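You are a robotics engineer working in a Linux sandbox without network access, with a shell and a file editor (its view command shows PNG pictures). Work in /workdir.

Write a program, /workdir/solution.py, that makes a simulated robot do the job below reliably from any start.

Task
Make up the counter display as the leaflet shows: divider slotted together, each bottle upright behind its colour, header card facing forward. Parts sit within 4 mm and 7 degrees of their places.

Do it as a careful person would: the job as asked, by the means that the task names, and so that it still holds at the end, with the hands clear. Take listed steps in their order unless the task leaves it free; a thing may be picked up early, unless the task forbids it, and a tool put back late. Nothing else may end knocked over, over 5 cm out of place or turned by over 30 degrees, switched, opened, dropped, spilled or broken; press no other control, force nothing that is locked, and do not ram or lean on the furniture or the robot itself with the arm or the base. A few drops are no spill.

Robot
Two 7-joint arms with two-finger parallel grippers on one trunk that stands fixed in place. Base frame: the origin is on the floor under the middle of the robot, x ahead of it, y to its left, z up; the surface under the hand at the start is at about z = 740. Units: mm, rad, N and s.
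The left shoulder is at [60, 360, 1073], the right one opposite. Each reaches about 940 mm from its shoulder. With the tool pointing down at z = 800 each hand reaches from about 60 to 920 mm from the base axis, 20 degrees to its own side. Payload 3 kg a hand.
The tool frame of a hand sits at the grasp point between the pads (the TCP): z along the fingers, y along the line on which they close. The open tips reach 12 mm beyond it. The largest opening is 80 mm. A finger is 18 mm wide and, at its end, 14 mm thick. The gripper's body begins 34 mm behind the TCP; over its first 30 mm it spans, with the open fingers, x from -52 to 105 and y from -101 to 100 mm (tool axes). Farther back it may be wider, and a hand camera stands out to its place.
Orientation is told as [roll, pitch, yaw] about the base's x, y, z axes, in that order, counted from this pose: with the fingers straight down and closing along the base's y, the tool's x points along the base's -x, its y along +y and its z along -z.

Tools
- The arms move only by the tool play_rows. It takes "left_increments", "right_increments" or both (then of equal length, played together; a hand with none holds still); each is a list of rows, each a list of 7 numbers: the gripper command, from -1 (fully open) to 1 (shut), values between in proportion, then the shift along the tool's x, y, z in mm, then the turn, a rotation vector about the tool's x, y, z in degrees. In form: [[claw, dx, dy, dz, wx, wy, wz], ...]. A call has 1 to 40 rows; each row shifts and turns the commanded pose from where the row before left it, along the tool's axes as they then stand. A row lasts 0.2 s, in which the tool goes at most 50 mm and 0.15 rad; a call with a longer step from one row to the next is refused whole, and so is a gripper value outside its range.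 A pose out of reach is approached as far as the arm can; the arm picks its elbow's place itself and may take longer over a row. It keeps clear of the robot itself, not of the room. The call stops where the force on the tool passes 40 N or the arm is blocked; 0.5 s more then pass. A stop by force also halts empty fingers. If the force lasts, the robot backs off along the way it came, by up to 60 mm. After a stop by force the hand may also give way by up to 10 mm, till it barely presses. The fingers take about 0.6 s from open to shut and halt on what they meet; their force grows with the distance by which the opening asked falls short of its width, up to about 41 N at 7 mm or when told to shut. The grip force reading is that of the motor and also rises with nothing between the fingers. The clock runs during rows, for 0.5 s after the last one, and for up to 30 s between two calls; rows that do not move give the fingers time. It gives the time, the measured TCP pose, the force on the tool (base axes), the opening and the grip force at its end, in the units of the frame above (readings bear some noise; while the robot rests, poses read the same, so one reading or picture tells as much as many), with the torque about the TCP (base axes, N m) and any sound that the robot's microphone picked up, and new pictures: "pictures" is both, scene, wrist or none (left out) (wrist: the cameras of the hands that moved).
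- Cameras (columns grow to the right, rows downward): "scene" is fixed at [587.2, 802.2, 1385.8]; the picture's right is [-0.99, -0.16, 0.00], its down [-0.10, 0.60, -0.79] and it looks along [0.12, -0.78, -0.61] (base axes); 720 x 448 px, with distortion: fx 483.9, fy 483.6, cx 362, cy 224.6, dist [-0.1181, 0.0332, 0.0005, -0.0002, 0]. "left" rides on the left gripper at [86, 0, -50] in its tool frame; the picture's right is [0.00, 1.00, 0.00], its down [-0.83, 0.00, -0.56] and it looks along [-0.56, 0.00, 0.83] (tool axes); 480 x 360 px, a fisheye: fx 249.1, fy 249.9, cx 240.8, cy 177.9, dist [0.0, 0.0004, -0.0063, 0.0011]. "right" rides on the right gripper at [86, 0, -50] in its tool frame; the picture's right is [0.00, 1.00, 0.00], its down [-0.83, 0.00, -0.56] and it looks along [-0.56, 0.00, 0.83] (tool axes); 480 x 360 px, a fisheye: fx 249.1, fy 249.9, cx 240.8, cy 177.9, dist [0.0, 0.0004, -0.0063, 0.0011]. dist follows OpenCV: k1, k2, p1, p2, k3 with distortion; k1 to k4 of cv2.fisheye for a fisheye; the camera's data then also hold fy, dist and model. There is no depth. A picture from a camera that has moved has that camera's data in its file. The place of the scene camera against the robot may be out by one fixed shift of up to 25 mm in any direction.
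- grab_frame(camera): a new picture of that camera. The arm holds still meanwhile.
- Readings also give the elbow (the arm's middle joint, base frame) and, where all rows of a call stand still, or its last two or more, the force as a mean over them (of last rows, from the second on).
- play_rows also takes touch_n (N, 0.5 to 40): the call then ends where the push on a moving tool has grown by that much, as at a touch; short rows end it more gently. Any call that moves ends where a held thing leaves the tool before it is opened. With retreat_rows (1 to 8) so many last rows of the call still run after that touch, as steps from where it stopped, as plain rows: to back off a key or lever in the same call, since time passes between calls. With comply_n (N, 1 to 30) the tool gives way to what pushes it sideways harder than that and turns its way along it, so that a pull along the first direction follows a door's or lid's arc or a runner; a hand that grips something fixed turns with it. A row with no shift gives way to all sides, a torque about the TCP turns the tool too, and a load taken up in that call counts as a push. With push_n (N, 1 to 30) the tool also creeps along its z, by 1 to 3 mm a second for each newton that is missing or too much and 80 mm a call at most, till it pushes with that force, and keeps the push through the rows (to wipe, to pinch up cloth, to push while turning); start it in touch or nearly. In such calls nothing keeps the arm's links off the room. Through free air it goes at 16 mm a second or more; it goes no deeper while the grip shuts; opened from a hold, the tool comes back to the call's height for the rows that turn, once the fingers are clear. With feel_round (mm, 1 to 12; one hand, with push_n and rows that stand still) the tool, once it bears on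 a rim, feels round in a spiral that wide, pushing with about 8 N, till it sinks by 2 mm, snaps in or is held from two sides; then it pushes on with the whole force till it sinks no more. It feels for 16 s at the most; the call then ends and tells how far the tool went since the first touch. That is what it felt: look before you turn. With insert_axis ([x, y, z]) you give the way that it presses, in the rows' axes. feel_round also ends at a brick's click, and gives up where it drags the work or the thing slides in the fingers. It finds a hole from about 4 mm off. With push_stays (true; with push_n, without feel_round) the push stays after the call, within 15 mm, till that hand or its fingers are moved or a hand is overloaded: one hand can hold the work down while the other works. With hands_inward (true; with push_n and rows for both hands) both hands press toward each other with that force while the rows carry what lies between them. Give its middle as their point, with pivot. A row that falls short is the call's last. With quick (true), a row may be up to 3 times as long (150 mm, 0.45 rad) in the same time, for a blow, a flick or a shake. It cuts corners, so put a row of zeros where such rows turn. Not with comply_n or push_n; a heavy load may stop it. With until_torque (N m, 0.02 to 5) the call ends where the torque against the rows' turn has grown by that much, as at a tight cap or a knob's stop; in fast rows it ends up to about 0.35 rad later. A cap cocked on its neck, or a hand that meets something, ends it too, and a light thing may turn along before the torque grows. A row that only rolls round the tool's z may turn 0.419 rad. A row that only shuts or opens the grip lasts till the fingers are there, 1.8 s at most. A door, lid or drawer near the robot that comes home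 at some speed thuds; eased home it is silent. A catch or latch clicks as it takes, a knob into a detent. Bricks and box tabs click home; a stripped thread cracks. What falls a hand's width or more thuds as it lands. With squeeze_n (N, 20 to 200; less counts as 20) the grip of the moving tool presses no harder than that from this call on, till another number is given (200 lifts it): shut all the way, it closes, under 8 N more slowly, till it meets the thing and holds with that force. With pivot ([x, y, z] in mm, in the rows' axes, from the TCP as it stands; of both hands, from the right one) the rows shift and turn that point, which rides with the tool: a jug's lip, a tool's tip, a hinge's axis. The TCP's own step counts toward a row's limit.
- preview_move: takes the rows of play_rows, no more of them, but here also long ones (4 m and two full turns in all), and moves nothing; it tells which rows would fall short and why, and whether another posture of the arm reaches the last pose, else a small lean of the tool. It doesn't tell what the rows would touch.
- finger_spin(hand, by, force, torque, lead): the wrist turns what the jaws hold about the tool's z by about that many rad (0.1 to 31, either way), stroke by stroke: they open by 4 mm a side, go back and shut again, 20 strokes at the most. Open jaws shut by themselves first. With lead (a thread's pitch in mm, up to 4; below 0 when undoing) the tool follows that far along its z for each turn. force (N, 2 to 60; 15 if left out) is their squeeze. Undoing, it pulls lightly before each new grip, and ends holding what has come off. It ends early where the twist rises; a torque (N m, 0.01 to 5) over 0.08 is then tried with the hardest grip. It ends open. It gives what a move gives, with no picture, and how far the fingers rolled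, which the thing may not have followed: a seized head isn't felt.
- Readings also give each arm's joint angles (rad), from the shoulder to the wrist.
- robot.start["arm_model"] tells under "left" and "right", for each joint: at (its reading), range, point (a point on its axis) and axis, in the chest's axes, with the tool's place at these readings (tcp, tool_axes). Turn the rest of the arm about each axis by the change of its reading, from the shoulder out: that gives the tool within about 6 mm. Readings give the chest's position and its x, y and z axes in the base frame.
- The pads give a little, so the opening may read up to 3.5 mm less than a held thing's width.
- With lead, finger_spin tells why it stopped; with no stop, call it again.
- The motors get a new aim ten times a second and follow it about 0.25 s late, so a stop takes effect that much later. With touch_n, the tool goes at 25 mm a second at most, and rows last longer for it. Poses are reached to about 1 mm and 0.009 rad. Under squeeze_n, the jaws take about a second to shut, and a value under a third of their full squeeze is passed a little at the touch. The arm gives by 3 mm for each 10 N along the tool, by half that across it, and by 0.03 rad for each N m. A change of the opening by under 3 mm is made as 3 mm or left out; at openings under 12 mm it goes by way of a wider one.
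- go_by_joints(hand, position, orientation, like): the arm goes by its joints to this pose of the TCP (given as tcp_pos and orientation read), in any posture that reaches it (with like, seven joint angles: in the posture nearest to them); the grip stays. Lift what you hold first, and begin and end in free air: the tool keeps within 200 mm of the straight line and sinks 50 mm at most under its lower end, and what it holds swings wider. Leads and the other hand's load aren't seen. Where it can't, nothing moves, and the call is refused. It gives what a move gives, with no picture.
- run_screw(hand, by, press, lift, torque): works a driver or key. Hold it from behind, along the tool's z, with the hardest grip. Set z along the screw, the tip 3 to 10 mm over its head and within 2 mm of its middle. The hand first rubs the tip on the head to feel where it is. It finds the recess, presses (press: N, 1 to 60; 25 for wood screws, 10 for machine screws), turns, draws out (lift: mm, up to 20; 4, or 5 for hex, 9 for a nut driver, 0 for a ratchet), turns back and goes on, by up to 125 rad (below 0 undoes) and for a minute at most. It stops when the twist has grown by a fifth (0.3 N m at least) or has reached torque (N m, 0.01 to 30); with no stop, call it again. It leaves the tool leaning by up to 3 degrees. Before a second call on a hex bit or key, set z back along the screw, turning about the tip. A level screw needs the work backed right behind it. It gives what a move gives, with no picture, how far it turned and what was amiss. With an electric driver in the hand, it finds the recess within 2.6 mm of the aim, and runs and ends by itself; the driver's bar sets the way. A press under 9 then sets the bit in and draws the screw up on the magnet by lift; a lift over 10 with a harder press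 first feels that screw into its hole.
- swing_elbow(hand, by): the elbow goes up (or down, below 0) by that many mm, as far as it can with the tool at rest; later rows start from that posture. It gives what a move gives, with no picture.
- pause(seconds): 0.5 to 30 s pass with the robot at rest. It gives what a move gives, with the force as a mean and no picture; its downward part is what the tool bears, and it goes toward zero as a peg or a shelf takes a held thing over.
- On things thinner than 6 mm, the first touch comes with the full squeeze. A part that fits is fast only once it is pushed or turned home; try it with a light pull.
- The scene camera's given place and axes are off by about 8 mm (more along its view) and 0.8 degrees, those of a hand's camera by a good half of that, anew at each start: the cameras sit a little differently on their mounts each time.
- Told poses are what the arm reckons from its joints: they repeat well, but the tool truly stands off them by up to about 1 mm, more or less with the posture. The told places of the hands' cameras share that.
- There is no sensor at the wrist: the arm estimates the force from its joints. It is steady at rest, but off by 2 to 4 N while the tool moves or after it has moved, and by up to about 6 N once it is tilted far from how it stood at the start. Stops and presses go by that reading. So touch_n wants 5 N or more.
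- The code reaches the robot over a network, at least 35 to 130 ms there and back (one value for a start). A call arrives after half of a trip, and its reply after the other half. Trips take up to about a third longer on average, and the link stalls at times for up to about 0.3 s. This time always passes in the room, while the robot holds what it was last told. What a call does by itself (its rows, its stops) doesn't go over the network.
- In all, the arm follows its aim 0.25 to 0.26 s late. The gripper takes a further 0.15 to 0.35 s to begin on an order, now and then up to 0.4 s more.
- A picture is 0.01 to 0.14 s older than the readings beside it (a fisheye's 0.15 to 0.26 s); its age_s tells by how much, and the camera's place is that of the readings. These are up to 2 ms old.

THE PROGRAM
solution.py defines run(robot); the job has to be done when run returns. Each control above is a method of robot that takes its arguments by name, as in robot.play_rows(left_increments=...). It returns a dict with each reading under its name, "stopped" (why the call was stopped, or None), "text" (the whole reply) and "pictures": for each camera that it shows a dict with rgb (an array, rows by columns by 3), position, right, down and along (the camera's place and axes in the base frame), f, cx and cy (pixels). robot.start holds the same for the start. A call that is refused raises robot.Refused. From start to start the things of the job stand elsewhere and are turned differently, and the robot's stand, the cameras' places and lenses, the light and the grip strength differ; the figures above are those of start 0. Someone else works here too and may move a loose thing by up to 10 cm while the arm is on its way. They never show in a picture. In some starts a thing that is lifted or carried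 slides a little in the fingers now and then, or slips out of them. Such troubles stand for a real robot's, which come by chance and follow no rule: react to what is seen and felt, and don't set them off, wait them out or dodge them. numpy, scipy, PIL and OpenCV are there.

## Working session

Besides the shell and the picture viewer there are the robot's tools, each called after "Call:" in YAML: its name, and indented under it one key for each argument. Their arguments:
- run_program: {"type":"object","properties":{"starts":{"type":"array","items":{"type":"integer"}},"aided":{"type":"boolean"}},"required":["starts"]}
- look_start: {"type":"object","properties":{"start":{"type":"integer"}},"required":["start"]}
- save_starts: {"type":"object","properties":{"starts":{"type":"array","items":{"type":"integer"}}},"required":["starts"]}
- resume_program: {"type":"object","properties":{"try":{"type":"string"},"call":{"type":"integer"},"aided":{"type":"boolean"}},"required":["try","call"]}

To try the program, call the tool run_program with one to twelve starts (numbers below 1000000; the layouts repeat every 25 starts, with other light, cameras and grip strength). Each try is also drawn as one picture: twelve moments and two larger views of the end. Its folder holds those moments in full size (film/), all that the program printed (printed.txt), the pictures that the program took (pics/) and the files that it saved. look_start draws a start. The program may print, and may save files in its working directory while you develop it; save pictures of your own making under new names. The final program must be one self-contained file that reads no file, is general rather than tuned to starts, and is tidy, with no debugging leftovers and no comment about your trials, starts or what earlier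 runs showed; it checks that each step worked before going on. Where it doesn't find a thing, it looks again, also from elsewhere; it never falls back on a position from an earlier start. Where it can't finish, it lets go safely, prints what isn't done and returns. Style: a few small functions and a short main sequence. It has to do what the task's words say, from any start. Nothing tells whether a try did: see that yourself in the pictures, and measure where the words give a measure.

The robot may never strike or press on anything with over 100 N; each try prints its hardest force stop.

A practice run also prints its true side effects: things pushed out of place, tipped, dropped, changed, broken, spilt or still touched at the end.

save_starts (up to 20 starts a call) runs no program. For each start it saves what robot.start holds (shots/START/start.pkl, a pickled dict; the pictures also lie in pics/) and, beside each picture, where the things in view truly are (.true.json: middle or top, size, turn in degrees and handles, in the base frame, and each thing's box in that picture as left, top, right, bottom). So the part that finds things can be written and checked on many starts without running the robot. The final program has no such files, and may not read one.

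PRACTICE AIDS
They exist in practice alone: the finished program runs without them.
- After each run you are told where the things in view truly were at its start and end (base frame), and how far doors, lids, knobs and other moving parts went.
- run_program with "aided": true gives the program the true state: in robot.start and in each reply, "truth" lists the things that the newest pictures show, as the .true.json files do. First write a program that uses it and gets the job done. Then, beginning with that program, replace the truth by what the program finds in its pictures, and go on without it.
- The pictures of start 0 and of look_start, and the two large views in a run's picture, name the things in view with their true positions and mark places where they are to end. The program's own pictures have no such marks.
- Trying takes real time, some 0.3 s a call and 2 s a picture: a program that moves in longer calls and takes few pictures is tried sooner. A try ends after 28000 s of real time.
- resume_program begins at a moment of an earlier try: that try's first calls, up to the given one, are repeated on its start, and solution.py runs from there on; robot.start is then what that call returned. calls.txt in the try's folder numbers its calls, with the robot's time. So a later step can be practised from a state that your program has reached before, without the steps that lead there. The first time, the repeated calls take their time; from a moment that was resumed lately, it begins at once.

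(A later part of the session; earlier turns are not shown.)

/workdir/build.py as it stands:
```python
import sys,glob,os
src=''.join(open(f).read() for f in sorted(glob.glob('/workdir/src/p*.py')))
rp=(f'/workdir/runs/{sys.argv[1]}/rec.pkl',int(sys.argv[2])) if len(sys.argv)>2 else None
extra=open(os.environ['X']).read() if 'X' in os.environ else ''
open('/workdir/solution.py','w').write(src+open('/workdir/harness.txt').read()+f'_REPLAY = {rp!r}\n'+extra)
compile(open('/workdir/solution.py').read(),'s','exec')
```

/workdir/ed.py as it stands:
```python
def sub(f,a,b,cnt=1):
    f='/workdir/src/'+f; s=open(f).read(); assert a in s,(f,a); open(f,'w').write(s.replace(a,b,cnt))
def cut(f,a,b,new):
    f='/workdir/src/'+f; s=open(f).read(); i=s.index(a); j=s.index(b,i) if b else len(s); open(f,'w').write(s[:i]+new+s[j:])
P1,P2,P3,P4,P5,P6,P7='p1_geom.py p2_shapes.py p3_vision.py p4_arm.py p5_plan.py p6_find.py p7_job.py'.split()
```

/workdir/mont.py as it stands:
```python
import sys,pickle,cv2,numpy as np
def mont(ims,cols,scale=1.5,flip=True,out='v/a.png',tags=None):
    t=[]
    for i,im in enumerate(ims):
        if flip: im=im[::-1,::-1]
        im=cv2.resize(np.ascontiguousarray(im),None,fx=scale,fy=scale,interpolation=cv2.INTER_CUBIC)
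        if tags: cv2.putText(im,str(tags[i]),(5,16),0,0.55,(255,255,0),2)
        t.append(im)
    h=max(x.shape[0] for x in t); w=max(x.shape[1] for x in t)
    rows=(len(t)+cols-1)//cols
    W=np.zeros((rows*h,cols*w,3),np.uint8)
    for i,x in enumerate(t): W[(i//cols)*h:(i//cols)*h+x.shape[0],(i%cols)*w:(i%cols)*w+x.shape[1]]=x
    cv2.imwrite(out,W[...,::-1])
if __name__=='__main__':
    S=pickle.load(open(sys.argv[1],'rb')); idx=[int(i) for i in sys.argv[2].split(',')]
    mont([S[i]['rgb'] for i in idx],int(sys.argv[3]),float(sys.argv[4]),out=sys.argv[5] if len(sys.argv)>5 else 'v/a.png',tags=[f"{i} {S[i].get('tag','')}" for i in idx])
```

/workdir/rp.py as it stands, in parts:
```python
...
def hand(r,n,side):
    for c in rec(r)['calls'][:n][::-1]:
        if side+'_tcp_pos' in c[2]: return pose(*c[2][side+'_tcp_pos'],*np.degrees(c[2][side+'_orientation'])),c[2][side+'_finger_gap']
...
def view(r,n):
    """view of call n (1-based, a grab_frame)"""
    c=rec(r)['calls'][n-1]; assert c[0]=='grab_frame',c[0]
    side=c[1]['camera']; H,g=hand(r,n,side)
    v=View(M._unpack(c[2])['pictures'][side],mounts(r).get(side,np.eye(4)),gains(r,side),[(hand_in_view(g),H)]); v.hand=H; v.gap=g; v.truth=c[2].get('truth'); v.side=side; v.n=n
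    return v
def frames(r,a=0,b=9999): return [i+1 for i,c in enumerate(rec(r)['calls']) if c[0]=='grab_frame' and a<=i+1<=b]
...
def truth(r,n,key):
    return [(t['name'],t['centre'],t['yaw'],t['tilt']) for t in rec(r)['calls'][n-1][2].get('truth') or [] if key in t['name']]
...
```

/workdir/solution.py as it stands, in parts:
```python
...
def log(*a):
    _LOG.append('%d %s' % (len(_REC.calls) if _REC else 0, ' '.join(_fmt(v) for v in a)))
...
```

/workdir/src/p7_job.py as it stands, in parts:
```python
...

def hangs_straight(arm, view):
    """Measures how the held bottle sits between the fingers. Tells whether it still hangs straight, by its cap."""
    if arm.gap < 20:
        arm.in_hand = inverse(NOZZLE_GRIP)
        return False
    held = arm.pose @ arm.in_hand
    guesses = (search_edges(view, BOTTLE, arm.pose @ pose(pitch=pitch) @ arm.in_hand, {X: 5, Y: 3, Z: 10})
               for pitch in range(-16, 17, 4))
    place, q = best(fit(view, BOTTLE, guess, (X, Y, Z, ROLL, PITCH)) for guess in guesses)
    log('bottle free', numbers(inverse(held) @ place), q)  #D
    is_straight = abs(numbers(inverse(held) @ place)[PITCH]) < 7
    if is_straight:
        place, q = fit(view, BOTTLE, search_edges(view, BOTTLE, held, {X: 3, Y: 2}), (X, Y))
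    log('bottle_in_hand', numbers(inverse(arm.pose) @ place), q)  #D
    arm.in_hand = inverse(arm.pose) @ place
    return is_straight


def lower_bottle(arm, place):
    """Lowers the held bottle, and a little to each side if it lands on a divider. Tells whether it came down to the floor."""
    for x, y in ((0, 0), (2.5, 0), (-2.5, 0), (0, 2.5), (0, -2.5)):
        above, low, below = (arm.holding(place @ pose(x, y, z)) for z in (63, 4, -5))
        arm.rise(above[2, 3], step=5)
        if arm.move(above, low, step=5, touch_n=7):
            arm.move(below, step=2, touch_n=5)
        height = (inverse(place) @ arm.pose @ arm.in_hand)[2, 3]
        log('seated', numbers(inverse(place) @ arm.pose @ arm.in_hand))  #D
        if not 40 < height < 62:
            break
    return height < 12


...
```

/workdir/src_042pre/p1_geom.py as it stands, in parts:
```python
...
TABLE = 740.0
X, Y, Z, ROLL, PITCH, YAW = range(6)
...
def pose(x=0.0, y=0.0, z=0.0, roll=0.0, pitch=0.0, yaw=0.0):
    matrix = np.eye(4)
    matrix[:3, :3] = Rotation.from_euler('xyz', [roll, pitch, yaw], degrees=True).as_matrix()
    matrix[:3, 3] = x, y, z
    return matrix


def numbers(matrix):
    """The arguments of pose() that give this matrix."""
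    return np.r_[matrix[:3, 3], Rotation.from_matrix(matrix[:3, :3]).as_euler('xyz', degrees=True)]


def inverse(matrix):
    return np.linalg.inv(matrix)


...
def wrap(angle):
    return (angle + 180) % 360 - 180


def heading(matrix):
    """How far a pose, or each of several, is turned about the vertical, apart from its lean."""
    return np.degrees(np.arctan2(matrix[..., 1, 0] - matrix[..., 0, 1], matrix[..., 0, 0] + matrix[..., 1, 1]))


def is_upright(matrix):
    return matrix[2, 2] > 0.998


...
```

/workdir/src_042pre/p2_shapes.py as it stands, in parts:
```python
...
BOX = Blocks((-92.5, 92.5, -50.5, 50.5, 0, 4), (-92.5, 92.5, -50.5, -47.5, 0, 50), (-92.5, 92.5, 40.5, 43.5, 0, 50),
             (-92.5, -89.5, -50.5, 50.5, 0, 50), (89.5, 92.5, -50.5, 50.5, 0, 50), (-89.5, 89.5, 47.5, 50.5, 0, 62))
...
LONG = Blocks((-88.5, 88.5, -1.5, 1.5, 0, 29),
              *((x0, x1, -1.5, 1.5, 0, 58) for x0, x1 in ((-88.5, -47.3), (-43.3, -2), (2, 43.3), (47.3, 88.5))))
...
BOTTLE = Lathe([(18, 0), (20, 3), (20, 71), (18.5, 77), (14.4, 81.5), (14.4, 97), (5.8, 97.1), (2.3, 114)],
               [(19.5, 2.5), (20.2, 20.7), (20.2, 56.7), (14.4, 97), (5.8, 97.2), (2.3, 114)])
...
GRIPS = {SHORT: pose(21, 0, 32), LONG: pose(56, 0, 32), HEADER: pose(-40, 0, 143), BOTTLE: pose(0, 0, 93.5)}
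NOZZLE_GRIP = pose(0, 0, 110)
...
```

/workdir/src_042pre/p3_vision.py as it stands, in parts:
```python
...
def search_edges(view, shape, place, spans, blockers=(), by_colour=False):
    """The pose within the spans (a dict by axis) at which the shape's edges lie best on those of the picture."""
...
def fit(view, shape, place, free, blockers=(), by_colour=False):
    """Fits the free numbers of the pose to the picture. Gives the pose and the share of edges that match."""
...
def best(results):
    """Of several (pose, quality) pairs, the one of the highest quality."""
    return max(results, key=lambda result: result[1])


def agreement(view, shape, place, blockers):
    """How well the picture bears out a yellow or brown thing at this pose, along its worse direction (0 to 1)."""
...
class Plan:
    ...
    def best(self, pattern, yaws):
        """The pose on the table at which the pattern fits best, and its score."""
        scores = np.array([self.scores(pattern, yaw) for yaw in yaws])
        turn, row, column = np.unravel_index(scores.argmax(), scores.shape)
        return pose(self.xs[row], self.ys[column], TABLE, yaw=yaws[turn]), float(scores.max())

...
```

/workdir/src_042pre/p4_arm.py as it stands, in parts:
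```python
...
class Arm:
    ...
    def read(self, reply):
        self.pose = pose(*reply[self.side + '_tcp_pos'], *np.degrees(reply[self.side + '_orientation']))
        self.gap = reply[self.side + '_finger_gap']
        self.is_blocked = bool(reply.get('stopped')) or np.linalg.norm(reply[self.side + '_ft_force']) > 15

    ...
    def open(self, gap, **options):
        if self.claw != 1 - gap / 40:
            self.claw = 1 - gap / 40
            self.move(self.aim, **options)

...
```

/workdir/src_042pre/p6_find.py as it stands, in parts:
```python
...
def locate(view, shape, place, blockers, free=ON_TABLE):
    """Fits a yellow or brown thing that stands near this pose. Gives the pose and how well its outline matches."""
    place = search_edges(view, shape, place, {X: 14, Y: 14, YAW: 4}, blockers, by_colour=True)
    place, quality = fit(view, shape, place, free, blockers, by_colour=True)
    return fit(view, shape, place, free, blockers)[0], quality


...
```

```bash
cd /workdir && python - <<'E'
from ed import *
cut(P7,'def hangs_straight','def lower_bottle','''def hangs_straight(arm, view):
    """Measures how the held bottle sits between the fingers. Tells whether it still hangs straight, by its cap."""
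    if arm.gap < 20:
        arm.in_hand = inverse(NOZZLE_GRIP)
        return False
    place, quality = fit(view, BOTTLE, search_edges(view, BOTTLE, arm.pose @ arm.in_hand, {X: 3, Y: 2}), (X, Y))
    if quality < 0.5:
        guesses = (search_edges(view, BOTTLE, arm.pose @ pose(pitch=pitch) @ arm.in_hand, {X: 5, Y: 3, Z: 10})
                   for pitch in range(-16, 17, 4))
        tilted, _ = best(fit(view, BOTTLE, guess, (X, Y, Z, ROLL, PITCH)) for guess in guesses)
        log('bottle free', numbers(inverse(place) @ tilted))  #D
        if abs(numbers(inverse(place) @ tilted)[PITCH]) > 7:
            place = tilted
    arm.in_hand = inverse(arm.pose) @ place
    log('bottle_in_hand', numbers(arm.in_hand), quality)  #D
    return is_upright(arm.in_hand)


''')
E
python build.py; grep -h bottle_in_hand runs/042*/log.txt | awk '{print $NF}' | sort -n | awk '{a[NR]=$1} END{print NR, a[1],a[int(NR*0.02)],a[int(NR*0.05)],a[int(NR*0.1)],a[int(NR*0.5)]}'; cat xc.txt; cat xd.txt
```

```text
273 0.36 0.40 0.44 0.48 0.59
# cards only
def fill_row(arm, scene, row): pass
# forced drops (practice only)
import random as _random
_ARMS = {}; _DROP = {'left': None, 'right': None}; _DONE = set(); _WANT = lambda key: True; _KEY = [None]
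_ArmInit = Arm.__init__
def _init(self, robot, side):
    _ArmInit(self, robot, side); _ARMS[side] = self
    _random.seed(int(abs(robot.start['left_tcp_pos'][0]) * 10 + robot.start['pictures']['left']['rgb'].sum() % 9973) + _SEED)
Arm.__init__ = _init
_SEED = 0
def _keyed(f):
    def g(arm, scene, key):
        _KEY[0] = key
        try: return f(arm, scene, key)
        finally: _KEY[0] = None; _DROP[arm.side] = None
    return g
put_card, put_bottle = _keyed(put_card), _keyed(put_bottle)
_getattr = _Recorder.__getattr__
def _dropping(self, name):
    call = _getattr(self, name)
    if name != 'play_rows': return call
    def play(**kw):
        side = 'left' if 'left_increments' in kw else 'right'; arm = _ARMS.get(side); rows = kw[side + '_increments']
        if arm and arm.load and arm.claw == 1 and _KEY[0] is not None and _KEY[0] not in _DONE:
            _DONE.add(_KEY[0])
            if _WANT(_KEY[0]): _DROP[side] = _random.uniform(1, 5.5) - 0.5
        if _DROP[side] is None or not arm.load or arm.claw != 1: return call(**kw)
        k = int(_DROP[side] / 0.2)
        if k >= len(rows):
            _DROP[side] -= len(rows) * 0.2 + 0.5
            return call(**kw)
        _DROP[side] = None; k = max(k, 0); wide = 1 - (arm.gap + 14) / 40
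        rows = rows[:k] + [[wide, *row[1:]] for row in rows[k:k + 3]] + [[wide] + [0] * 6] * 2
        call(**{**kw, side + '_increments': rows[:40]})
        reply = call(**{side + '_increments': [[wide, 0, 0, -40, 0, 0, 0]] * 2 + [[1] + [0] * 6]})
        log('FORCED', _KEY[0], reply[side + '_tcp_pos'])
        return {**reply, 'stopped': 'the held thing left the tool (forced)'}
    return play
_Recorder.__getattr__ = _dropping
```

```bash
cd /workdir && python - <<'E'
from ed import *
sub(P7,"    if quality < 0.5:\n        guesses","    if quality < 0.43:\n        guesses")
E
X=xc.txt python build.py
```

```text
(no output)
```

Call:
run_program:
  starts: [204,205,40,28,210,212,213,214]
  aided: true

```text
start 204: the program ran to its end; ended at 406 s after 256 calls; force stops 0; side effects: none; picture: runs/043_start204/film.png
truly, at the start (base frame, mm): counter box middle [605.0, -41.0, 771.0], turned 46.0 degrees; long divider strip middle [543.0, 309.0, 777.0], turned -69.0 degrees; short divider strip middle [390.0, 249.0, 777.0], turned -69.0 degrees; short divider strip middle [441.0, 269.0, 777.0], turned -69.0 degrees; short divider strip middle [492.0, 289.0, 777.0], turned -69.0 degrees; header card middle [593.0, 329.0, 833.0], turned -69.0 degrees; blue display bottle middle [461.0, -109.0, 797.0], turned -119.0 degrees; white display bottle middle [428.0, -226.0, 797.0], turned -87.0 degrees; pink display bottle middle [421.0, -295.0, 797.0], turned -119.0 degrees; orange display bottle middle [500.0, -200.0, 797.0], turned -114.0 degrees; blue display bottle middle [500.0, -402.0, 797.0], turned -100.0 degrees; white display bottle middle [620.0, -204.0, 797.0], turned -118.0 degrees; orange display bottle middle [679.0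, -297.0, 797.0], turned -113.0 degrees; pink display bottle middle [666.0, -390.0, 797.0], turned 55.0 degrees; purple display bottle middle [525.0, -282.0, 797.0], turned -67.0 degrees; strip stand middle [492.0, 289.0, 752.0], turned -69.0 degrees
truly, at the end (base frame, mm): counter box middle [604.0, -35.0, 771.0], turned 48.0 degrees; long divider strip middle [607.0, -38.0, 773.0], turned 48.0 degrees; short divider strip middle [607.0, -38.0, 773.0], turned 139.0 degrees; short divider strip middle [576.0, -71.0, 773.0], turned -43.0 degrees; short divider strip middle [637.0, -5.0, 773.0], turned 137.0 degrees; header card middle [571.0, -4.0, 829.0], turned 48.0 degrees; blue display bottle middle [461.0, -109.0, 797.0], turned -119.0 degrees; white display bottle middle [428.0, -226.0, 797.0], turned -87.0 degrees; pink display bottle middle [421.0, -295.0, 797.0], turned -119.0 degrees; orange display bottle middle [500.0, -200.0, 797.0], turned -114.0 degrees; blue display bottle middle [500.0, -402.0, 797.0], turned -100.0 degrees; white display bottle middle [620.0, -204.0, 797.0], turned -118.0 degrees; orange display bottle middle [679.0, -297.0, 797.0], turned -113.0 degrees; pink display bottle middle [666.0, -390.0, 797.0], turned 55.0 degrees; purple display bottle middle [525.0, -282.0, 797.0], turned -67.0 degrees; strip stand middle [496.0, 291.0, 752.0], turned -68.0 degrees
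Not in the display: 8 of the bottles.

start 205: the program ran to its end; ended at 1060 s after 736 calls; force stops 0; side effects: none; picture: runs/043_start205/film.png
truly, at the start (base frame, mm): counter box middle [770.0, -122.0, 771.0], turned -17.0 degrees; long divider strip middle [790.0, 183.0, 777.0], turned -75.0 degrees; short divider strip middle [631.0, 140.0, 777.0], turned -75.0 degrees; short divider strip middle [684.0, 154.0, 777.0], turned -75.0 degrees; short divider strip middle [737.0, 169.0, 777.0], turned -75.0 degrees; header card middle [842.0, 197.0, 833.0], turned -75.0 degrees; blue display bottle middle [616.0, -237.0, 797.0], turned -125.0 degrees; white display bottle middle [586.0, -332.0, 797.0], turned -52.0 degrees; pink display bottle middle [603.0, -412.0, 797.0], turned -117.0 degrees; orange display bottle middle [698.0, -289.0, 797.0], turned -102.0 degrees; blue display bottle middle [700.0, -502.0, 797.0], turned 42.0 degrees; white display bottle middle [839.0, -297.0, 797.0], turned 73.0 degrees; orange display bottle middle [927.0, -315.0, 797.0], turned -112.0 degrees; pink display bottle middle [815.0, -509.0, 797.0], turned -154.0 degrees; purple display bottle middle [725.0, -382.0, 797.0], turned -67.0 degrees; strip stand middle [737.0, 169.0, 752.0], turned -75.0 degrees
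truly, at the end (base frame, mm): counter box middle [660.0, -58.0, 771.0], turned -18.0 degrees; long divider strip middle [654.0, -74.0, 745.0], turned 163.0 degrees; short divider strip middle [657.0, -62.0, 776.0], turned 73.0 degrees; short divider strip middle [617.0, -49.0, 776.0], turned 73.0 degrees; short divider strip middle [701.0, -75.0, 776.0], turned 71.0 degrees; header card middle [665.0, 74.0, 786.0], turned -25.0 degrees; blue display bottle middle [616.0, -237.0, 797.0], turned -125.0 degrees; white display bottle middle [586.0, -332.0, 797.0], turned -52.0 degrees; pink display bottle middle [603.0, -412.0, 797.0], turned -117.0 degrees; orange display bottle middle [698.0, -289.0, 797.0], turned -102.0 degrees; blue display bottle middle [700.0, -502.0, 797.0], turned 42.0 degrees; white display bottle middle [839.0, -297.0, 797.0], turned 73.0 degrees; orange display bottle middle [927.0, -315.0, 797.0], turned -112.0 degrees; pink display bottle middle [815.0, -509.0, 797.0], turned -154.0 degrees; purple display bottle middle [725.0, -382.0, 797.0], turned -67.0 degrees
Stopped: the header was dropped and does not lie where it can be picked up.
Not in the display: the header, 8 of the bottles.

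start 40: the program ran to its end; ended at 451 s after 307 calls; force stops 0; side effects: none; picture: runs/043_start40/film.png
truly, at the start (base frame, mm): counter box middle [606.0, -11.0, 771.0], turned -138.0 degrees; long divider strip middle [769.0, 160.0, 777.0], turned -99.0 degrees; short divider strip middle [606.0, 186.0, 777.0], turned -99.0 degrees; short divider strip middle [660.0, 177.0, 777.0], turned -99.0 degrees; short divider strip middle [714.0, 169.0, 777.0], turned -99.0 degrees; header card middle [821.0, 152.0, 833.0], turned -99.0 degrees; blue display bottle middle [591.0, -266.0, 797.0], turned -118.0 degrees; white display bottle middle [600.0, -389.0, 797.0], turned -5.0 degrees; pink display bottle middle [522.0, -358.0, 797.0], turned -64.0 degrees; orange display bottle middle [771.0, -181.0, 797.0], turned -106.0 degrees; blue display bottle middle [590.0, -474.0, 797.0], turned -92.0 degrees; white display bottle middle [704.0, -173.0, 797.0], turned -104.0 degrees; orange display bottle middle [823.0, -336.0, 797.0], turned -122.0 degrees; pink display bottle middle [818.0, -484.0, 797.0], turned -44.0 degrees; purple display bottle middle [675.0, -382.0, 797.0], turned -67.0 degrees; strip stand middle [714.0, 169.0, 752.0], turned -99.0 degrees
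truly, at the end (base frame, mm): counter box middle [612.0, -20.0, 771.0], turned -138.0 degrees; long divider strip middle [610.0, -17.0, 773.0], turned -138.0 degrees; short divider strip middle [610.0, -17.0, 773.0], turned -48.0 degrees; short divider strip middle [644.0, 13.0, 773.0], turned -47.0 degrees; short divider strip middle [577.0, -47.0, 773.0], turned -49.0 degrees; header card middle [642.0, -54.0, 829.0], turned -138.0 degrees; blue display bottle middle [591.0, -266.0, 797.0], turned -118.0 degrees; white display bottle middle [600.0, -389.0, 797.0], turned -5.0 degrees; pink display bottle middle [522.0, -358.0, 797.0], turned -64.0 degrees; orange display bottle middle [771.0, -181.0, 797.0], turned -106.0 degrees; blue display bottle middle [590.0, -474.0, 797.0], turned -92.0 degrees; white display bottle middle [704.0, -173.0, 797.0], turned -104.0 degrees; orange display bottle middle [823.0, -336.0, 797.0], turned -122.0 degrees; pink display bottle middle [818.0, -484.0, 797.0], turned -44.0 degrees; purple display bottle middle [675.0, -382.0, 797.0], turned -67.0 degrees
Not in the display: 8 of the bottles.

start 28: the program ran to its end; ended at 409 s after 278 calls; force stops 0; side effects: none; picture: runs/043_start28/film.png
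truly, at the start (base frame, mm): counter box middle [620.0, 122.0, 771.0], turned 101.0 degrees; long divider strip middle [747.0, 333.0, 777.0], turned -87.0 degrees; short divider strip middle [582.0, 324.0, 777.0], turned -87.0 degrees; short divider strip middle [637.0, 327.0, 777.0], turned -87.0 degrees; short divider strip middle [692.0, 330.0, 777.0], turned -87.0 degrees; header card middle [800.0, 336.0, 833.0], turned -87.0 degrees; blue display bottle middle [496.0, -132.0, 797.0], turned -148.0 degrees; white display bottle middle [488.0, -215.0, 797.0], turned -98.0 degrees; pink display bottle middle [509.0, -339.0, 797.0], turned -86.0 degrees; orange display bottle middle [639.0, -82.0, 797.0], turned -100.0 degrees; blue display bottle middle [575.0, -327.0, 797.0], turned -89.0 degrees; white display bottle middle [720.0, -70.0, 797.0], turned -100.0 degrees; orange display bottle middle [715.0, -258.0, 797.0], turned -112.0 degrees; pink display bottle middle [774.0, -321.0, 797.0], turned -95.0 degrees; purple display bottle middle [575.0, -232.0, 797.0], turned -67.0 degrees; strip stand middle [692.0, 330.0, 752.0], turned -87.0 degrees
truly, at the end (base frame, mm): counter box middle [627.0, 109.0, 771.0], turned 131.0 degrees; long divider strip middle [629.0, 111.0, 773.0], turned -49.0 degrees; short divider strip middle [629.0, 111.0, 773.0], turned -139.0 degrees; short divider strip middle [659.0, 77.0, 773.0], turned -140.0 degrees; short divider strip middle [600.0, 145.0, 773.0], turned -139.0 degrees; header card middle [592.0, 80.0, 829.0], turned 131.0 degrees; blue display bottle middle [496.0, -132.0, 797.0], turned -148.0 degrees; white display bottle middle [488.0, -215.0, 797.0], turned -98.0 degrees; pink display bottle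 middle [509.0, -339.0, 797.0], turned -86.0 degrees; orange display bottle middle [639.0, -82.0, 797.0], turned -100.0 degrees; blue display bottle middle [575.0, -327.0, 797.0], turned -89.0 degrees; white display bottle middle [720.0, -70.0, 797.0], turned -100.0 degrees; orange display bottle middle [715.0, -258.0, 797.0], turned -112.0 degrees; pink display bottle middle [774.0, -321.0, 797.0], turned -95.0 degrees; purple display bottle middle [575.0, -232.0, 797.0], turned -67.0 degrees
Not in the display: 8 of the bottles.

start 210: the program ran to its end; ended at 477 s after 319 calls; force stops 0; side effects: none; picture: runs/043_start210/film.png
truly, at the start (base frame, mm): counter box middle [651.0, 32.0, 771.0], turned -119.0 degrees; long divider strip middle [771.0, 248.0, 777.0], turned -112.0 degrees; short divider strip middle [618.0, 309.0, 777.0], turned -112.0 degrees; short divider strip middle [669.0, 288.0, 777.0], turned -112.0 degrees; short divider strip middle [720.0, 268.0, 777.0], turned -112.0 degrees; header card middle [821.0, 228.0, 833.0], turned -112.0 degrees; blue display bottle middle [678.0, -131.0, 797.0], turned -83.0 degrees; white display bottle middle [582.0, -272.0, 797.0], turned -104.0 degrees; pink display bottle middle [550.0, -392.0, 797.0], turned -108.0 degrees; orange display bottle middle [601.0, -204.0, 797.0], turned -75.0 degrees; blue display bottle middle [655.0, -401.0, 797.0], turned -72.0 degrees; white display bottle middle [877.0, -82.0, 797.0], turned -87.0 degrees; orange display bottle middle [837.0, -189.0, 797.0], turned -130.0 degrees; pink display bottle middle [744.0, -256.0, 797.0], turned -99.0 degrees; purple display bottle middle [675.0, -282.0, 797.0], turned -67.0 degrees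; strip stand middle [720.0, 268.0, 752.0], turned -112.0 degrees
truly, at the end (base frame, mm): counter box middle [650.0, 26.0, 771.0], turned -117.0 degrees; long divider strip middle [646.0, 28.0, 773.0], turned -117.0 degrees; short divider strip middle [647.0, 28.0, 773.0], turned -27.0 degrees; short divider strip middle [667.0, 68.0, 773.0], turned -27.0 degrees; short divider strip middle [626.0, -12.0, 773.0], turned -28.0 degrees; header card middle [691.0, 4.0, 829.0], turned -117.0 degrees; blue display bottle middle [678.0, -131.0, 797.0], turned -83.0 degrees; white display bottle middle [582.0, -272.0, 797.0], turned -104.0 degrees; pink display bottle middle [550.0, -392.0, 797.0], turned -108.0 degrees; orange display bottle middle [601.0, -204.0, 797.0], turned -75.0 degrees; blue display bottle middle [655.0, -401.0, 797.0], turned -72.0 degrees; white display bottle middle [877.0, -82.0, 797.0], turned -87.0 degrees; orange display bottle middle [837.0, -189.0, 797.0], turned -130.0 degrees; pink display bottle middle [744.0, -256.0, 797.0], turned -99.0 degrees; purple display bottle middle [675.0, -282.0, 797.0], turned -67.0 degrees
Not in the display: 8 of the bottles.

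start 212: the program ran to its end; ended at 479 s after 301 calls; force stops 0; side effects: none; picture: runs/043_start212/film.png
truly, at the start (base frame, mm): counter box middle [693.0, -20.0, 771.0], turned 176.0 degrees; long divider strip middle [709.0, 255.0, 777.0], turned -111.0 degrees; short divider strip middle [555.0, 313.0, 777.0], turned -111.0 degrees; short divider strip middle [606.0, 294.0, 777.0], turned -111.0 degrees; short divider strip middle [658.0, 274.0, 777.0], turned -111.0 degrees; header card middle [759.0, 236.0, 833.0], turned -111.0 degrees; blue display bottle middle [553.0, -132.0, 797.0], turned -97.0 degrees; white display bottle middle [464.0, -262.0, 797.0], turned -56.0 degrees; pink display bottle middle [457.0, -451.0, 797.0], turned 125.0 degrees; orange display bottle middle [592.0, -233.0, 797.0], turned 110.0 degrees; blue display bottle middle [537.0, -440.0, 797.0], turned -104.0 degrees; white display bottle middle [763.0, -199.0, 797.0], turned -95.0 degrees; orange display bottle middle [776.0, -323.0, 797.0], turned -89.0 degrees; pink display bottle middle [666.0, -416.0, 797.0], turned -106.0 degrees; purple display bottle middle [575.0, -332.0, 797.0], turned -67.0 degrees; strip stand middle [658.0, 274.0, 752.0], turned -111.0 degrees
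truly, at the end (base frame, mm): counter box middle [642.0, 16.0, 771.0], turned 178.0 degrees; long divider strip middle [642.0, 19.0, 773.0], turned 178.0 degrees; short divider strip middle [642.0, 19.0, 773.0], turned -92.0 degrees; short divider strip middle [687.0, 17.0, 773.0], turned -92.0 degrees; short divider strip middle [597.0, 20.0, 773.0], turned -91.0 degrees; header card middle [640.0, -29.0, 829.0], turned 178.0 degrees; blue display bottle middle [553.0, -132.0, 797.0], turned -97.0 degrees; white display bottle middle [464.0, -262.0, 797.0], turned -56.0 degrees; pink display bottle middle [457.0, -451.0, 797.0], turned 125.0 degrees; orange display bottle middle [592.0, -233.0, 797.0], turned 110.0 degrees; blue display bottle middle [537.0, -440.0, 797.0], turned -104.0 degrees; white display bottle middle [763.0, -199.0, 797.0], turned -95.0 degrees; orange display bottle middle [776.0, -323.0, 797.0], turned -89.0 degrees; pink display bottle middle [666.0, -416.0, 797.0], turned -106.0 degrees; purple display bottle middle [575.0, -332.0, 797.0], turned -67.0 degrees
Not in the display: 8 of the bottles.

start 213: the program ran to its end; ended at 490 s after 321 calls; force stops 0; side effects: none; picture: runs/043_start213/film.png
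truly, at the start (base frame, mm): counter box middle [733.0, -53.0, 771.0], turned -162.0 degrees; long divider strip middle [866.0, 152.0, 777.0], turned -103.0 degrees; short divider strip middle [705.0, 189.0, 777.0], turned -103.0 degrees; short divider strip middle [759.0, 176.0, 777.0], turned -103.0 degrees; short divider strip middle [812.0, 164.0, 777.0], turned -103.0 degrees; header card middle [918.0, 140.0, 833.0], turned -103.0 degrees; blue display bottle middle [731.0, -197.0, 797.0], turned -104.0 degrees; white display bottle middle [649.0, -393.0, 797.0], turned -93.0 degrees; pink display bottle middle [583.0, -437.0, 797.0], turned -78.0 degrees; orange display bottle middle [630.0, -284.0, 797.0], turned -100.0 degrees; blue display bottle middle [700.0, -456.0, 797.0], turned -74.0 degrees; white display bottle middle [801.0, -243.0, 797.0], turned -97.0 degrees; orange display bottle middle [816.0, -344.0, 797.0], turned -99.0 degrees; pink display bottle middle [817.0, -453.0, 797.0], turned -35.0 degrees; purple display bottle middle [725.0, -382.0, 797.0], turned -67.0 degrees
truly, at the end (base frame, mm): counter box middle [683.0, -39.0, 771.0], turned -87.0 degrees; long divider strip middle [680.0, -39.0, 773.0], turned -87.0 degrees; short divider strip middle [679.0, -39.0, 773.0], turned 3.0 degrees; short divider strip middle [677.0, 6.0, 773.0], turned 3.0 degrees; short divider strip middle [682.0, -84.0, 773.0], turned -177.0 degrees; header card middle [728.0, -37.0, 829.0], turned -87.0 degrees; blue display bottle middle [731.0, -197.0, 797.0], turned -104.0 degrees; white display bottle middle [649.0, -393.0, 797.0], turned -93.0 degrees; pink display bottle middle [583.0, -437.0, 797.0], turned -78.0 degrees; orange display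 bottle middle [630.0, -284.0, 797.0], turned -100.0 degrees; blue display bottle middle [700.0, -456.0, 797.0], turned -74.0 degrees; white display bottle middle [801.0, -243.0, 797.0], turned -97.0 degrees; orange display bottle middle [816.0, -344.0, 797.0], turned -99.0 degrees; pink display bottle middle [817.0, -453.0, 797.0], turned -35.0 degrees; purple display bottle middle [725.0, -382.0, 797.0], turned -67.0 degrees
Not in the display: 8 of the bottles.

start 214: the program ran to its end; ended at 518 s after 340 calls; force stops 0; side effects: none; picture: runs/043_start214/film.png
truly, at the start (base frame, mm): counter box middle [631.0, 3.0, 771.0], turned -16.0 degrees; long divider strip middle [796.0, 160.0, 777.0], turned -100.0 degrees; short divider strip middle [633.0, 189.0, 777.0], turned -100.0 degrees; short divider strip middle [687.0, 179.0, 777.0], turned -100.0 degrees; short divider strip middle [741.0, 169.0, 777.0], turned -100.0 degrees; header card middle [848.0, 150.0, 833.0], turned -100.0 degrees; blue display bottle middle [529.0, -192.0, 797.0], turned -137.0 degrees; white display bottle middle [607.0, -243.0, 797.0], turned -44.0 degrees; pink display bottle middle [604.0, -486.0, 797.0], turned -82.0 degrees; orange display bottle middle [766.0, -148.0, 797.0], turned -91.0 degrees; blue display bottle middle [566.0, -335.0, 797.0], turned 176.0 degrees; white display bottle middle [808.0, -244.0, 797.0], turned -95.0 degrees; orange display bottle middle [743.0, -292.0, 797.0], turned -97.0 degrees; pink display bottle middle [814.0, -422.0, 797.0], turned -83.0 degrees; strip stand middle [741.0, 169.0, 752.0], turned -100.0 degrees; purple display bottle middle [675.0, -332.0, 797.0], turned -67.0 degrees
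truly, at the end (base frame, mm): counter box middle [675.0, 15.0, 771.0], turned -17.0 degrees; long divider strip middle [673.0, 11.0, 773.0], turned -18.0 degrees; short divider strip middle [674.0, 11.0, 773.0], turned 74.0 degrees; short divider strip middle [631.0, 25.0, 773.0], turned 74.0 degrees; short divider strip middle [717.0, -2.0, 773.0], turned 72.0 degrees; header card middle [690.0, 58.0, 829.0], turned -17.0 degrees; blue display bottle middle [529.0, -192.0, 797.0], turned -137.0 degrees; white display bottle middle [607.0, -243.0, 797.0], turned -44.0 degrees; pink display bottle middle [604.0, -486.0, 797.0], turned -82.0 degrees; orange display bottle middle [766.0, -148.0, 797.0], turned -91.0 degrees; blue display bottle middle [566.0, -335.0, 797.0], turned 176.0 degrees; white display bottle middle [808.0, -244.0, 797.0], turned -95.0 degrees; orange display bottle middle [743.0, -292.0, 797.0], turned -97.0 degrees; pink display bottle middle [814.0, -422.0, 797.0], turned -83.0 degrees; purple display bottle middle [675.0, -332.0, 797.0], turned -67.0 degrees
Not in the display: 8 of the bottles.
```

```bash
cd /workdir; W=170 ./lg 043_start205 140 215 all | cut -c1-170; python - <<'E'
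from rp import *
r='043_start205'
for n in frames(r,140,215): print(n, truth(r,n,'long'), truth(r,n,'box'))
E
grep -h drawn runs/043*/log.txt | awk '{printf "%s/%s ",$3,$4}'
```

```text
140   l [761.9 167.1 939.9 0.0 0.1 -30.6] e [0.2 -0.1 -0.3 0.0 0.2 -0.3] g 21.60 F (-0.50 -1.50 -0.50) 
141   l [762.0 167.0 990.0 0.0 0.1 -30.7] e [-0.3 -0.1 -0.4 0.0 0.1 -0.2] g 21.60 F (-0.40 -0.70 0.90) 
142   l swing [788.7 126.1 990.0 0.0 0.0 -75.2] e [0.6 0.5 -0.4 -0.1 0.2 -0.4] 
143   l [788.7 126.1 815.0 0.0 0.0 -75.2] e [0.7 0.7 2.0 0.4 0.0 0.3] g 21.60 F (0.50 -2.50 1.30) 
145 confirm stand [721.6 165.7 -75.2] moved [0.5 0.3 -0.0] 0.88
146   l [789.1 125.7 815.5 0.0 0.0 -75.2] e [-0.3 -0.5 -0.1 0.3 0.0 0.3] g 21.60 F (0.20 -1.30 -0.10) 
147   l [789.2 125.7 780.0 0.0 0.0 -75.2] e [0.0 -0.3 0.7 0.3 0.0 0.3] g 21.60 F (0.30 -0.20 -0.70) 
148   l [789.1 125.7 780.2 0.1 -0.0 -75.1] e [-0.0 -0.3 -1.0 -0.1 -0.4 0.2] g 2.90 F (-0.40 0.70 0.10) 
149   l [789.2 125.7 804.2 0.0 -0.4 -75.2] e [0.0 -0.3 -0.0 0.0 -0.0 0.3] g 2.90 F (-0.60 -1.80 -0.10) 
151 drawn 0.91 0.40
152   l [681.0 6.7 971.2 0.0 -0.4 162.6] e [-0.0 -1.4 0.0 0.0 0.2 0.3] g 2.90 F (0.90 -0.20 1.40) 
154 confirm box [662.6 -60.3 -17.3] moved [1.4 2.1 0.1] 0.96
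154 looks right True
155   l [610.7 -47.7 971.2 0.0 3.6 162.7] e [0.0 -1.4 0.3 -0.1 -0.1 0.1] g 2.90 F (-1.20 -2.90 -0.20) 
156   l [610.7 -47.7 841.4 0.0 3.6 162.7] e [-0.4 -0.7 0.4 -0.0 -0.2 0.1] g 2.90 F (-0.90 -1.00 1.50) 
157   l [604.3 -45.7 778.2 0.0 -0.4 162.7] e [-0.3 -0.2 -0.6 -0.0 0.1 -0.0] g 2.90 F (1.20 -0.10 0.80) 
158   l [604.3 -45.7 769.2 0.0 -0.4 162.7] e [-0.3 -0.2 6.2 0.0 -0.0 0.1] g 2.90 F (-0.20 0.50 1.50) TOUCH 5
158 seated [3.6 -0.3 0.2 -0.0 -0.0 0.1]
161   l [604.7 -45.6 775.4 0.0 -0.4 162.7] e [-0.0 -0.0 0.0 -0.0 0.1 -0.1] g 4.00 F (-0.20 0.40 1.20) 
163   l [604.7 -45.6 775.4 0.0 -0.4 162.7] e [0.0 -0.0 0.0 -0.0 0.1 -0.0] g 7.90 F (-0.20 0.50 1.20) 
169 tilt (0 0 0)
170   l [604.7 -45.6 775.4 0.0 -0.4 162.7] e [0.0 0.0 0.0 -0.0 0.1 -0.0] g 15.80 F (-0.20 0.40 1.10) 
171   l [604.9 -45.7 810.4 0.0 -0.3 162.7] e [0.6 -0.2 -0.4 0.0 -0.1 0.0] g 15.80 F (-0.10 -1.30 -0.60) 
172   l [604.8 -45.6 990.0 0.0 -0.4 162.7] e [0.2 -0.6 -0.4 0.0 0.1 0.0] g 15.80 F (0.60 -1.50 -0.30) 
173   l [604.8 -45.4 989.9 0.0 -0.3 162.7] e [0.1 -0.2 -0.3 0.0 0.0 0.0] g 79.90 F (1.40 -0.70 0.30) 
174   l swing [662.6 -60.3 990.0 0.0 0.0 -152.3] e [0.2 0.3 0.5 0.2 0.0 0.2] 
175   l [662.6 -60.3 940.0 0.0 0.0 -152.3] e [-0.8 -0.9 -0.5 -0.3 0.1 -0.3] g 79.90 F (1.40 -2.10 1.50) 
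177 confirm box [658.8 -59.2 -17.6] moved [-4.0 -0.1 -0.2] 0.94
177 find_card long strip [0.2 -2.1 4.0 0.0 0.0 179.8] 0.62
178   l [662.7 -60.0 990.0 -0.1 0.0 -152.4] e [-0.3 -0.0 -0.3 -0.3 0.1 -0.2] g 79.90 F (-0.90 -1.00 -0.10) 
179   l swing [603.3 124.0 990.0 0.0 0.0 -30.2] e [0.4 -0.1 0.5 -0.1 0.0 0.1] 
180   l [603.3 124.0 940.0 0.0 0.0 -30.2] e [0.4 0.8 -0.2 -0.1 0.0 -0.0] g 79.90 F (0.60 -1.40 0.60) 
182 confirm stand [721.7 166.4 -74.8] moved [-0.6 0.3 0.4] 0.93
182 find_card short strip 1 [0.7 -108.7 8.0 -0.0 0.0 -0.0] 0.89
183   l [603.5 124.2 940.0 -0.0 0.0 -30.2] e [0.3 0.1 -0.3 -0.1 0.0 -0.1] g 22.30 F (0.20 -1.20 0.20) 
184   l [603.5 124.1 990.0 -0.1 -0.0 -30.2] e [-0.6 0.0 -0.8 -0.1 -0.0 0.0] g 22.30 F (-1.10 -0.20 -0.90) 
185   l swing [622.3 117.6 990.0 -0.0 0.0 -74.8] e [0.3 0.9 -0.1 0.2 0.0 -0.2] 
186   l [622.3 117.6 815.0 -0.0 0.0 -74.8] e [-0.4 -1.4 0.2 0.1 0.1 -0.0] g 22.30 F (-2.80 -1.30 0.40) 
188 confirm stand [722.7 165.3 -75.0] moved [1.2 0.8 -0.2] 0.89
189   l [623.2 116.9 815.0 -0.0 0.0 -75.0] e [0.3 -1.2 0.2 0.0 0.1 0.2] g 22.30 F (-1.80 -1.90 0.90) 
190   l [623.2 116.9 780.0 -0.0 0.0 -75.0] e [-0.2 -1.0 0.0 0.0 0.1 0.2] g 22.30 F (-0.30 -0.30 0.70) 
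191   l [622.9 116.9 780.0 -0.0 0.0 -74.9] e [-0.2 -0.5 0.0 -0.2 -0.3 0.2] g 2.90 F (0.00 -0.30 0.50) 
192   l [623.1 117.1 805.0 0.0 -0.3 -75.0] e [-0.7 -0.2 -0.2 -0.3 -0.1 0.2] g 2.90 F (-0.20 -2.20 -0.20) 
194 drawn 0.94 0.49
195   l [647.4 -95.2 902.0 -0.0 -0.3 71.2] e [0.0 0.0 -0.5 -0.1 0.3 -0.2] g 2.90 F (-0.10 -2.90 1.90) 
197 confirm box [658.7 -60.8 -17.3] moved [0.4 -1.5 0.2] 0.97
197 corner 0.30 -0.50 1.15 -0.49
197 looks right True
197 long [0.1 2.7 0.0 0.0 0.0 -0.2] 0.67
198   l [654.5 -42.6 901.9 0.0 -4.3 72.7] e [-0.3 -0.0 -0.6 0.3 -0.0 0.0] g 2.90 F (-0.40 -1.20 0.80) 
199   l [654.5 -42.6 851.4 0.0 -4.3 72.7] e [0.3 -0.1 -0.6 0.2 -0.1 0.1] g 2.90 F (-0.30 -2.30 1.50) 
200   l [663.0 -45.9 779.0 0.0 -0.3 72.7] e [0.5 -0.4 10.1 0.2 0.2 0.0] g 2.90 F (-1.00 -1.00 1.20) TOUCH 37
200 seated [-1.2 -0.3 13.1 0.2 0.2 0.0]
201   l [663.5 -45.6 854.1 0.2 -0.1 72.7] e [-0.1 0.7 -0.4 -0.0 0.0 -0.0] g 2.90 F (0.20 -1.60 -0.10) 
202   l [648.1 278.6 980.0 0.0 0.0 -51.3] e [-0.6 -1.0 0.5 0.4 -0.2 0.2] g 2.90 F (-1.60 -1.30 -1.10) 
203   r swing [470.1 107.1 1000.0 0.0 -30.0 48.7] e [0.1 -0.9 -0.5 0.1 -0.0 -0.1] 
206   r swing [400.0 -500.0 1060.0 0.0 0.0 0.0] e [0.8 0.5 0.2 -0.1 0.2 -0.1] 
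206 from side [-2.2 3.4 -3.7] 0.84 near [0.0 0.3 0.7] 0.82
207   l [647.6 -96.6 902.0 0.0 0.0 71.1] e [-1.2 1.0 0.8 -0.4 -0.1 -0.2] g 2.90 F (-0.60 -2.10 0.00) 
209 confirm box [659.1 -62.3 -17.2] moved [0.8 -1.3 0.1] 0.98
209 corner 1.00 -0.55 1.18 -0.49
209 looks right True
209 long [-0.0 -0.2 0.0 0.0 0.0 0.1] 0.38
209 SETBACK the long strip doesn't stand
211 confirm box [659.2 -62.3 -17.2] moved [0.1 0.0 0.0] 0.98
211 corner -0.10 -0.00 1.16 -0.49
211 looks right True
211 long [-0.3 -0.4 0.0 0.0 0.0 -0.1] 0.38
211 SETBACK the long strip doesn't stand
213 confirm box [659.2 -62.3 -17.2] moved [0.0 -0.0 -0.0] 0.98
213 corner -0.20 -0.00 1.19 -0.49
213 looks right True
213 long [0.0 -0.8 0.0 0.0 0.0 -0.6] 0.49
214   l [655.5 -42.0 902.2 0.0 4.0 72.8] e [-0.9 0.7 -0.5 -0.1 -0.2 -0.2] g 2.90 F (0.80 -2.00 0.80) 
215   l [655.5 -42.0 848.5 0.0 4.0 72.8] e [-0.5 1.0 0.3 -0.1 -0.2 -0.2] g 2.90 F (-1.50 -2.10 1.90) 
145 [('long divider strip', [773.0, 179.0, 777.0], -75.0, 0)] [('counter box', [661.0, -62.0, 771.0], -17.0, 0)]
151 [('long divider strip', [774.0, 179.0, 802.0], -75.0, 0)] [('counter box', [661.0, -62.0, 771.0], -17.0, 0)]
154 [('long divider strip', [735.0, -8.0, 969.0], 163.0, 0)] [('counter box', [661.0, -62.0, 771.0], -17.0, 0)]
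160 [('long divider strip', [658.0, -62.0, 773.0], 163.0, 0)] [('counter box', [657.0, -61.0, 771.0], -17.0, 0)]
165 [('long divider strip', [658.0, -62.0, 773.0], 163.0, 0)] [('counter box', [657.0, -61.0, 771.0], -17.0, 0)]
167 [('long divider strip', [658.0, -62.0, 773.0], 163.0, 0)] [('counter box', [657.0, -61.0, 771.0], -17.0, 0)]
169 [('long divider strip', [658.0, -62.0, 773.0], 163.0, 0)] [('counter box', [657.0, -61.0, 771.0], -17.0, 0)]
177 [('long divider strip', [658.0, -62.0, 773.0], 163.0, 0)] [('counter box', [657.0, -61.0, 771.0], -17.0, 0)]
182 [('long divider strip', [658.0, -62.0, 773.0], 163.0, 0)] [('counter box', [657.0, -61.0, 771.0], -17.0, 0)]
188 [('long divider strip', [658.0, -62.0, 773.0], 163.0, 0)] [('counter box', [657.0, -61.0, 771.0], -17.0, 0)]
194 [('long divider strip', [658.0, -62.0, 773.0], 163.0, 0)] [('counter box', [657.0, -61.0, 771.0], -17.0, 0)]
197 [('long divider strip', [658.0, -62.0, 773.0], 163.0, 0)] [('counter box', [657.0, -61.0, 771.0], -17.0, 0)]
205 [('long divider strip', [652.0, -79.0, 745.0], 163.0, 90)] [('counter box', [657.0, -63.0, 771.0], -17.0, 0)]
209 [('long divider strip', [652.0, -79.0, 745.0], 163.0, 90)] [('counter box', [657.0, -63.0, 771.0], -17.0, 0)]
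211 [('long divider strip', [652.0, -79.0, 745.0], 163.0, 90)] [('counter box', [657.0, -63.0, 771.0], -17.0, 0)]
213 [('long divider strip', [652.0, -79.0, 745.0], 163.0, 90)] [('counter box', [657.0, -63.0, 771.0], -17.0, 0)]
0.90/0.16 0.92/0.51 0.94/0.25 0.94/0.27 0.96/0.47 0.91/0.40 0.94/0.49 0.94/0.20 0.94/0.27 0.95/0.49 0.84/0.40 0.95/0.53 0.96/0.24 0.96/0.37 0.98/0.49 0.91/0.30 0.96/0.44 0.96/0.11 0.97/0.22 0.98/0.42 0.90/0.33 0.96/0.56 0.97/0.32 0.98/0.28 0.97/0.62 0.86/0.44 0.96/0.54 0.98/0.35 0.98/0.28 0.97/0.57 0.88/0.23 0.93/0.46 0.95/0.15 0.97/0.28 0.97/0.47 0.87/0.42 0.95/0.47 0.94/0.25 0.97/0.33 0.96/0.49 
```

```bash
cd /workdir && cat > t57.py <<'E'
import glob,re,pickle,numpy as np
from rp import *
from multiprocessing import Pool
def tp(t): return pose(*t[1][:2],TABLE,yaw=t[2])
def one(f):
    r=f[5:-8]; L=open(f).read().split('\n'); box=None; seat=None; out=None
    for i,l in enumerate(L):
        if ' confirm box ' in l: b=[float(x) for x in l.split('[')[1].split(']')[0].split()]; box=pose(*b[:2],TABLE,yaw=b[2])
        if ' seated ' in l: seat=int(l.split()[0])
        if ' tilt ' in l: break
    else: return
    n=frames(r,seat,seat+3)[0]; v=view(r,n)
    fc=[float(l.split('[')[1].split()[1])+3.5 for l in L[i:] if 'find_card long' in l][:1]
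    fn=[float(l.split('[')[1].split()[1]) for l in L[i:] if ' long [' in l][:1]
    held=v.hand@inverse(GRIPS[LONG])
    pl,q=locate(v,BOX,box,[(LONG,held)])
    ag=agreement(v,BOX,pl,[(LONG,held)])
    st,q2=fit(v,LONG,search_edges(v,LONG,held,{Y:2},[(BOX,pl)]),(Y,),[(BOX,pl)])
    a=inverse(pl)@held; b=inverse(pl)@st
    T=np.nan
    tl,tb=truth(r,n,'long'),truth(r,n,'box')
    if tl and tb: T=(inverse(tp(tb[0]))@tp(tl[0]))[1,3]+3.5
    return r,n,T,a[1,3]+3.5,b[1,3]+3.5,fc[0] if fc else np.nan,fn[0] if fn else np.nan,ag,q2,a[0,3],wrap(2*heading(a))/2
if __name__=='__main__':
    with Pool(4) as p: res=[x for x in p.map(one,sorted(glob.glob('runs/03[5-9]*/log.txt')+glob.glob('runs/04*/log.txt'))) if x]
    for x in res: print(x[0],x[1],*['%5.1f'%y for y in x[2:7]],'|',*['%5.2f'%y for y in x[7:]])
    A=np.array([x[2:7] for x in res]); 
    for k in range(1,5): d=A[:,k]-A[:,0]; print(k,np.nanmean(d).round(2),np.nanstd(d).round(2))
    d=A[:,2]-A[:,4]; print(np.nanmean(d),np.nanstd(d))
E
python t57.py
```

```text
multiprocessing.pool.RemoteTraceback: 
"""
Traceback (most recent call last):
  File "/workdir/t57.py", line 12, in one
    n=frames(r,seat,seat+3)[0]; v=view(r,n)
                                  ~~~~^^^^^
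  File "/workdir/rp.py", line 30, in view
    v=View(M._unpack(c[2])['pictures'][side],mounts(r).get(side,np.eye(4)),gains(r,side),[(hand_in_view(g),H)]); v.hand=H; v.gap=g; v.truth=c[2].get('truth'); v.side=side; v.n=n
                                                                           ~~~~~^^^^^^^^
  File "/workdir/rp.py", line 24, in gains
    if (r,side) not in _g: _g[r,side]=white_balance(M._unpack(rec(r)['start'])['pictures'][side]['rgb'])
                                                    ~~~~~~~~~~~~~~~~~~~~~~~~~~~~~~~~~~~~~~^^^^^^
KeyError: 'left'
"""

The above exception was the direct cause of the following exception:

Traceback (most recent call last):
  File "/workdir/t57.py", line 25, in <module>
    with Pool(4) as p: res=[x for x in p.map(one,sorted(glob.glob('runs/03[5-9]*/log.txt')+glob.glob('runs/04*/log.txt'))) if x]
                                       ~~~~~^^^^^^^^^^^^^^^^^^^^^^^^^^^^^^^^^^^^^^^^^^^^^^^^^^^^^^^^^^^^^^^^^^^^^^^^^^^^^^
KeyError: 'left'
```

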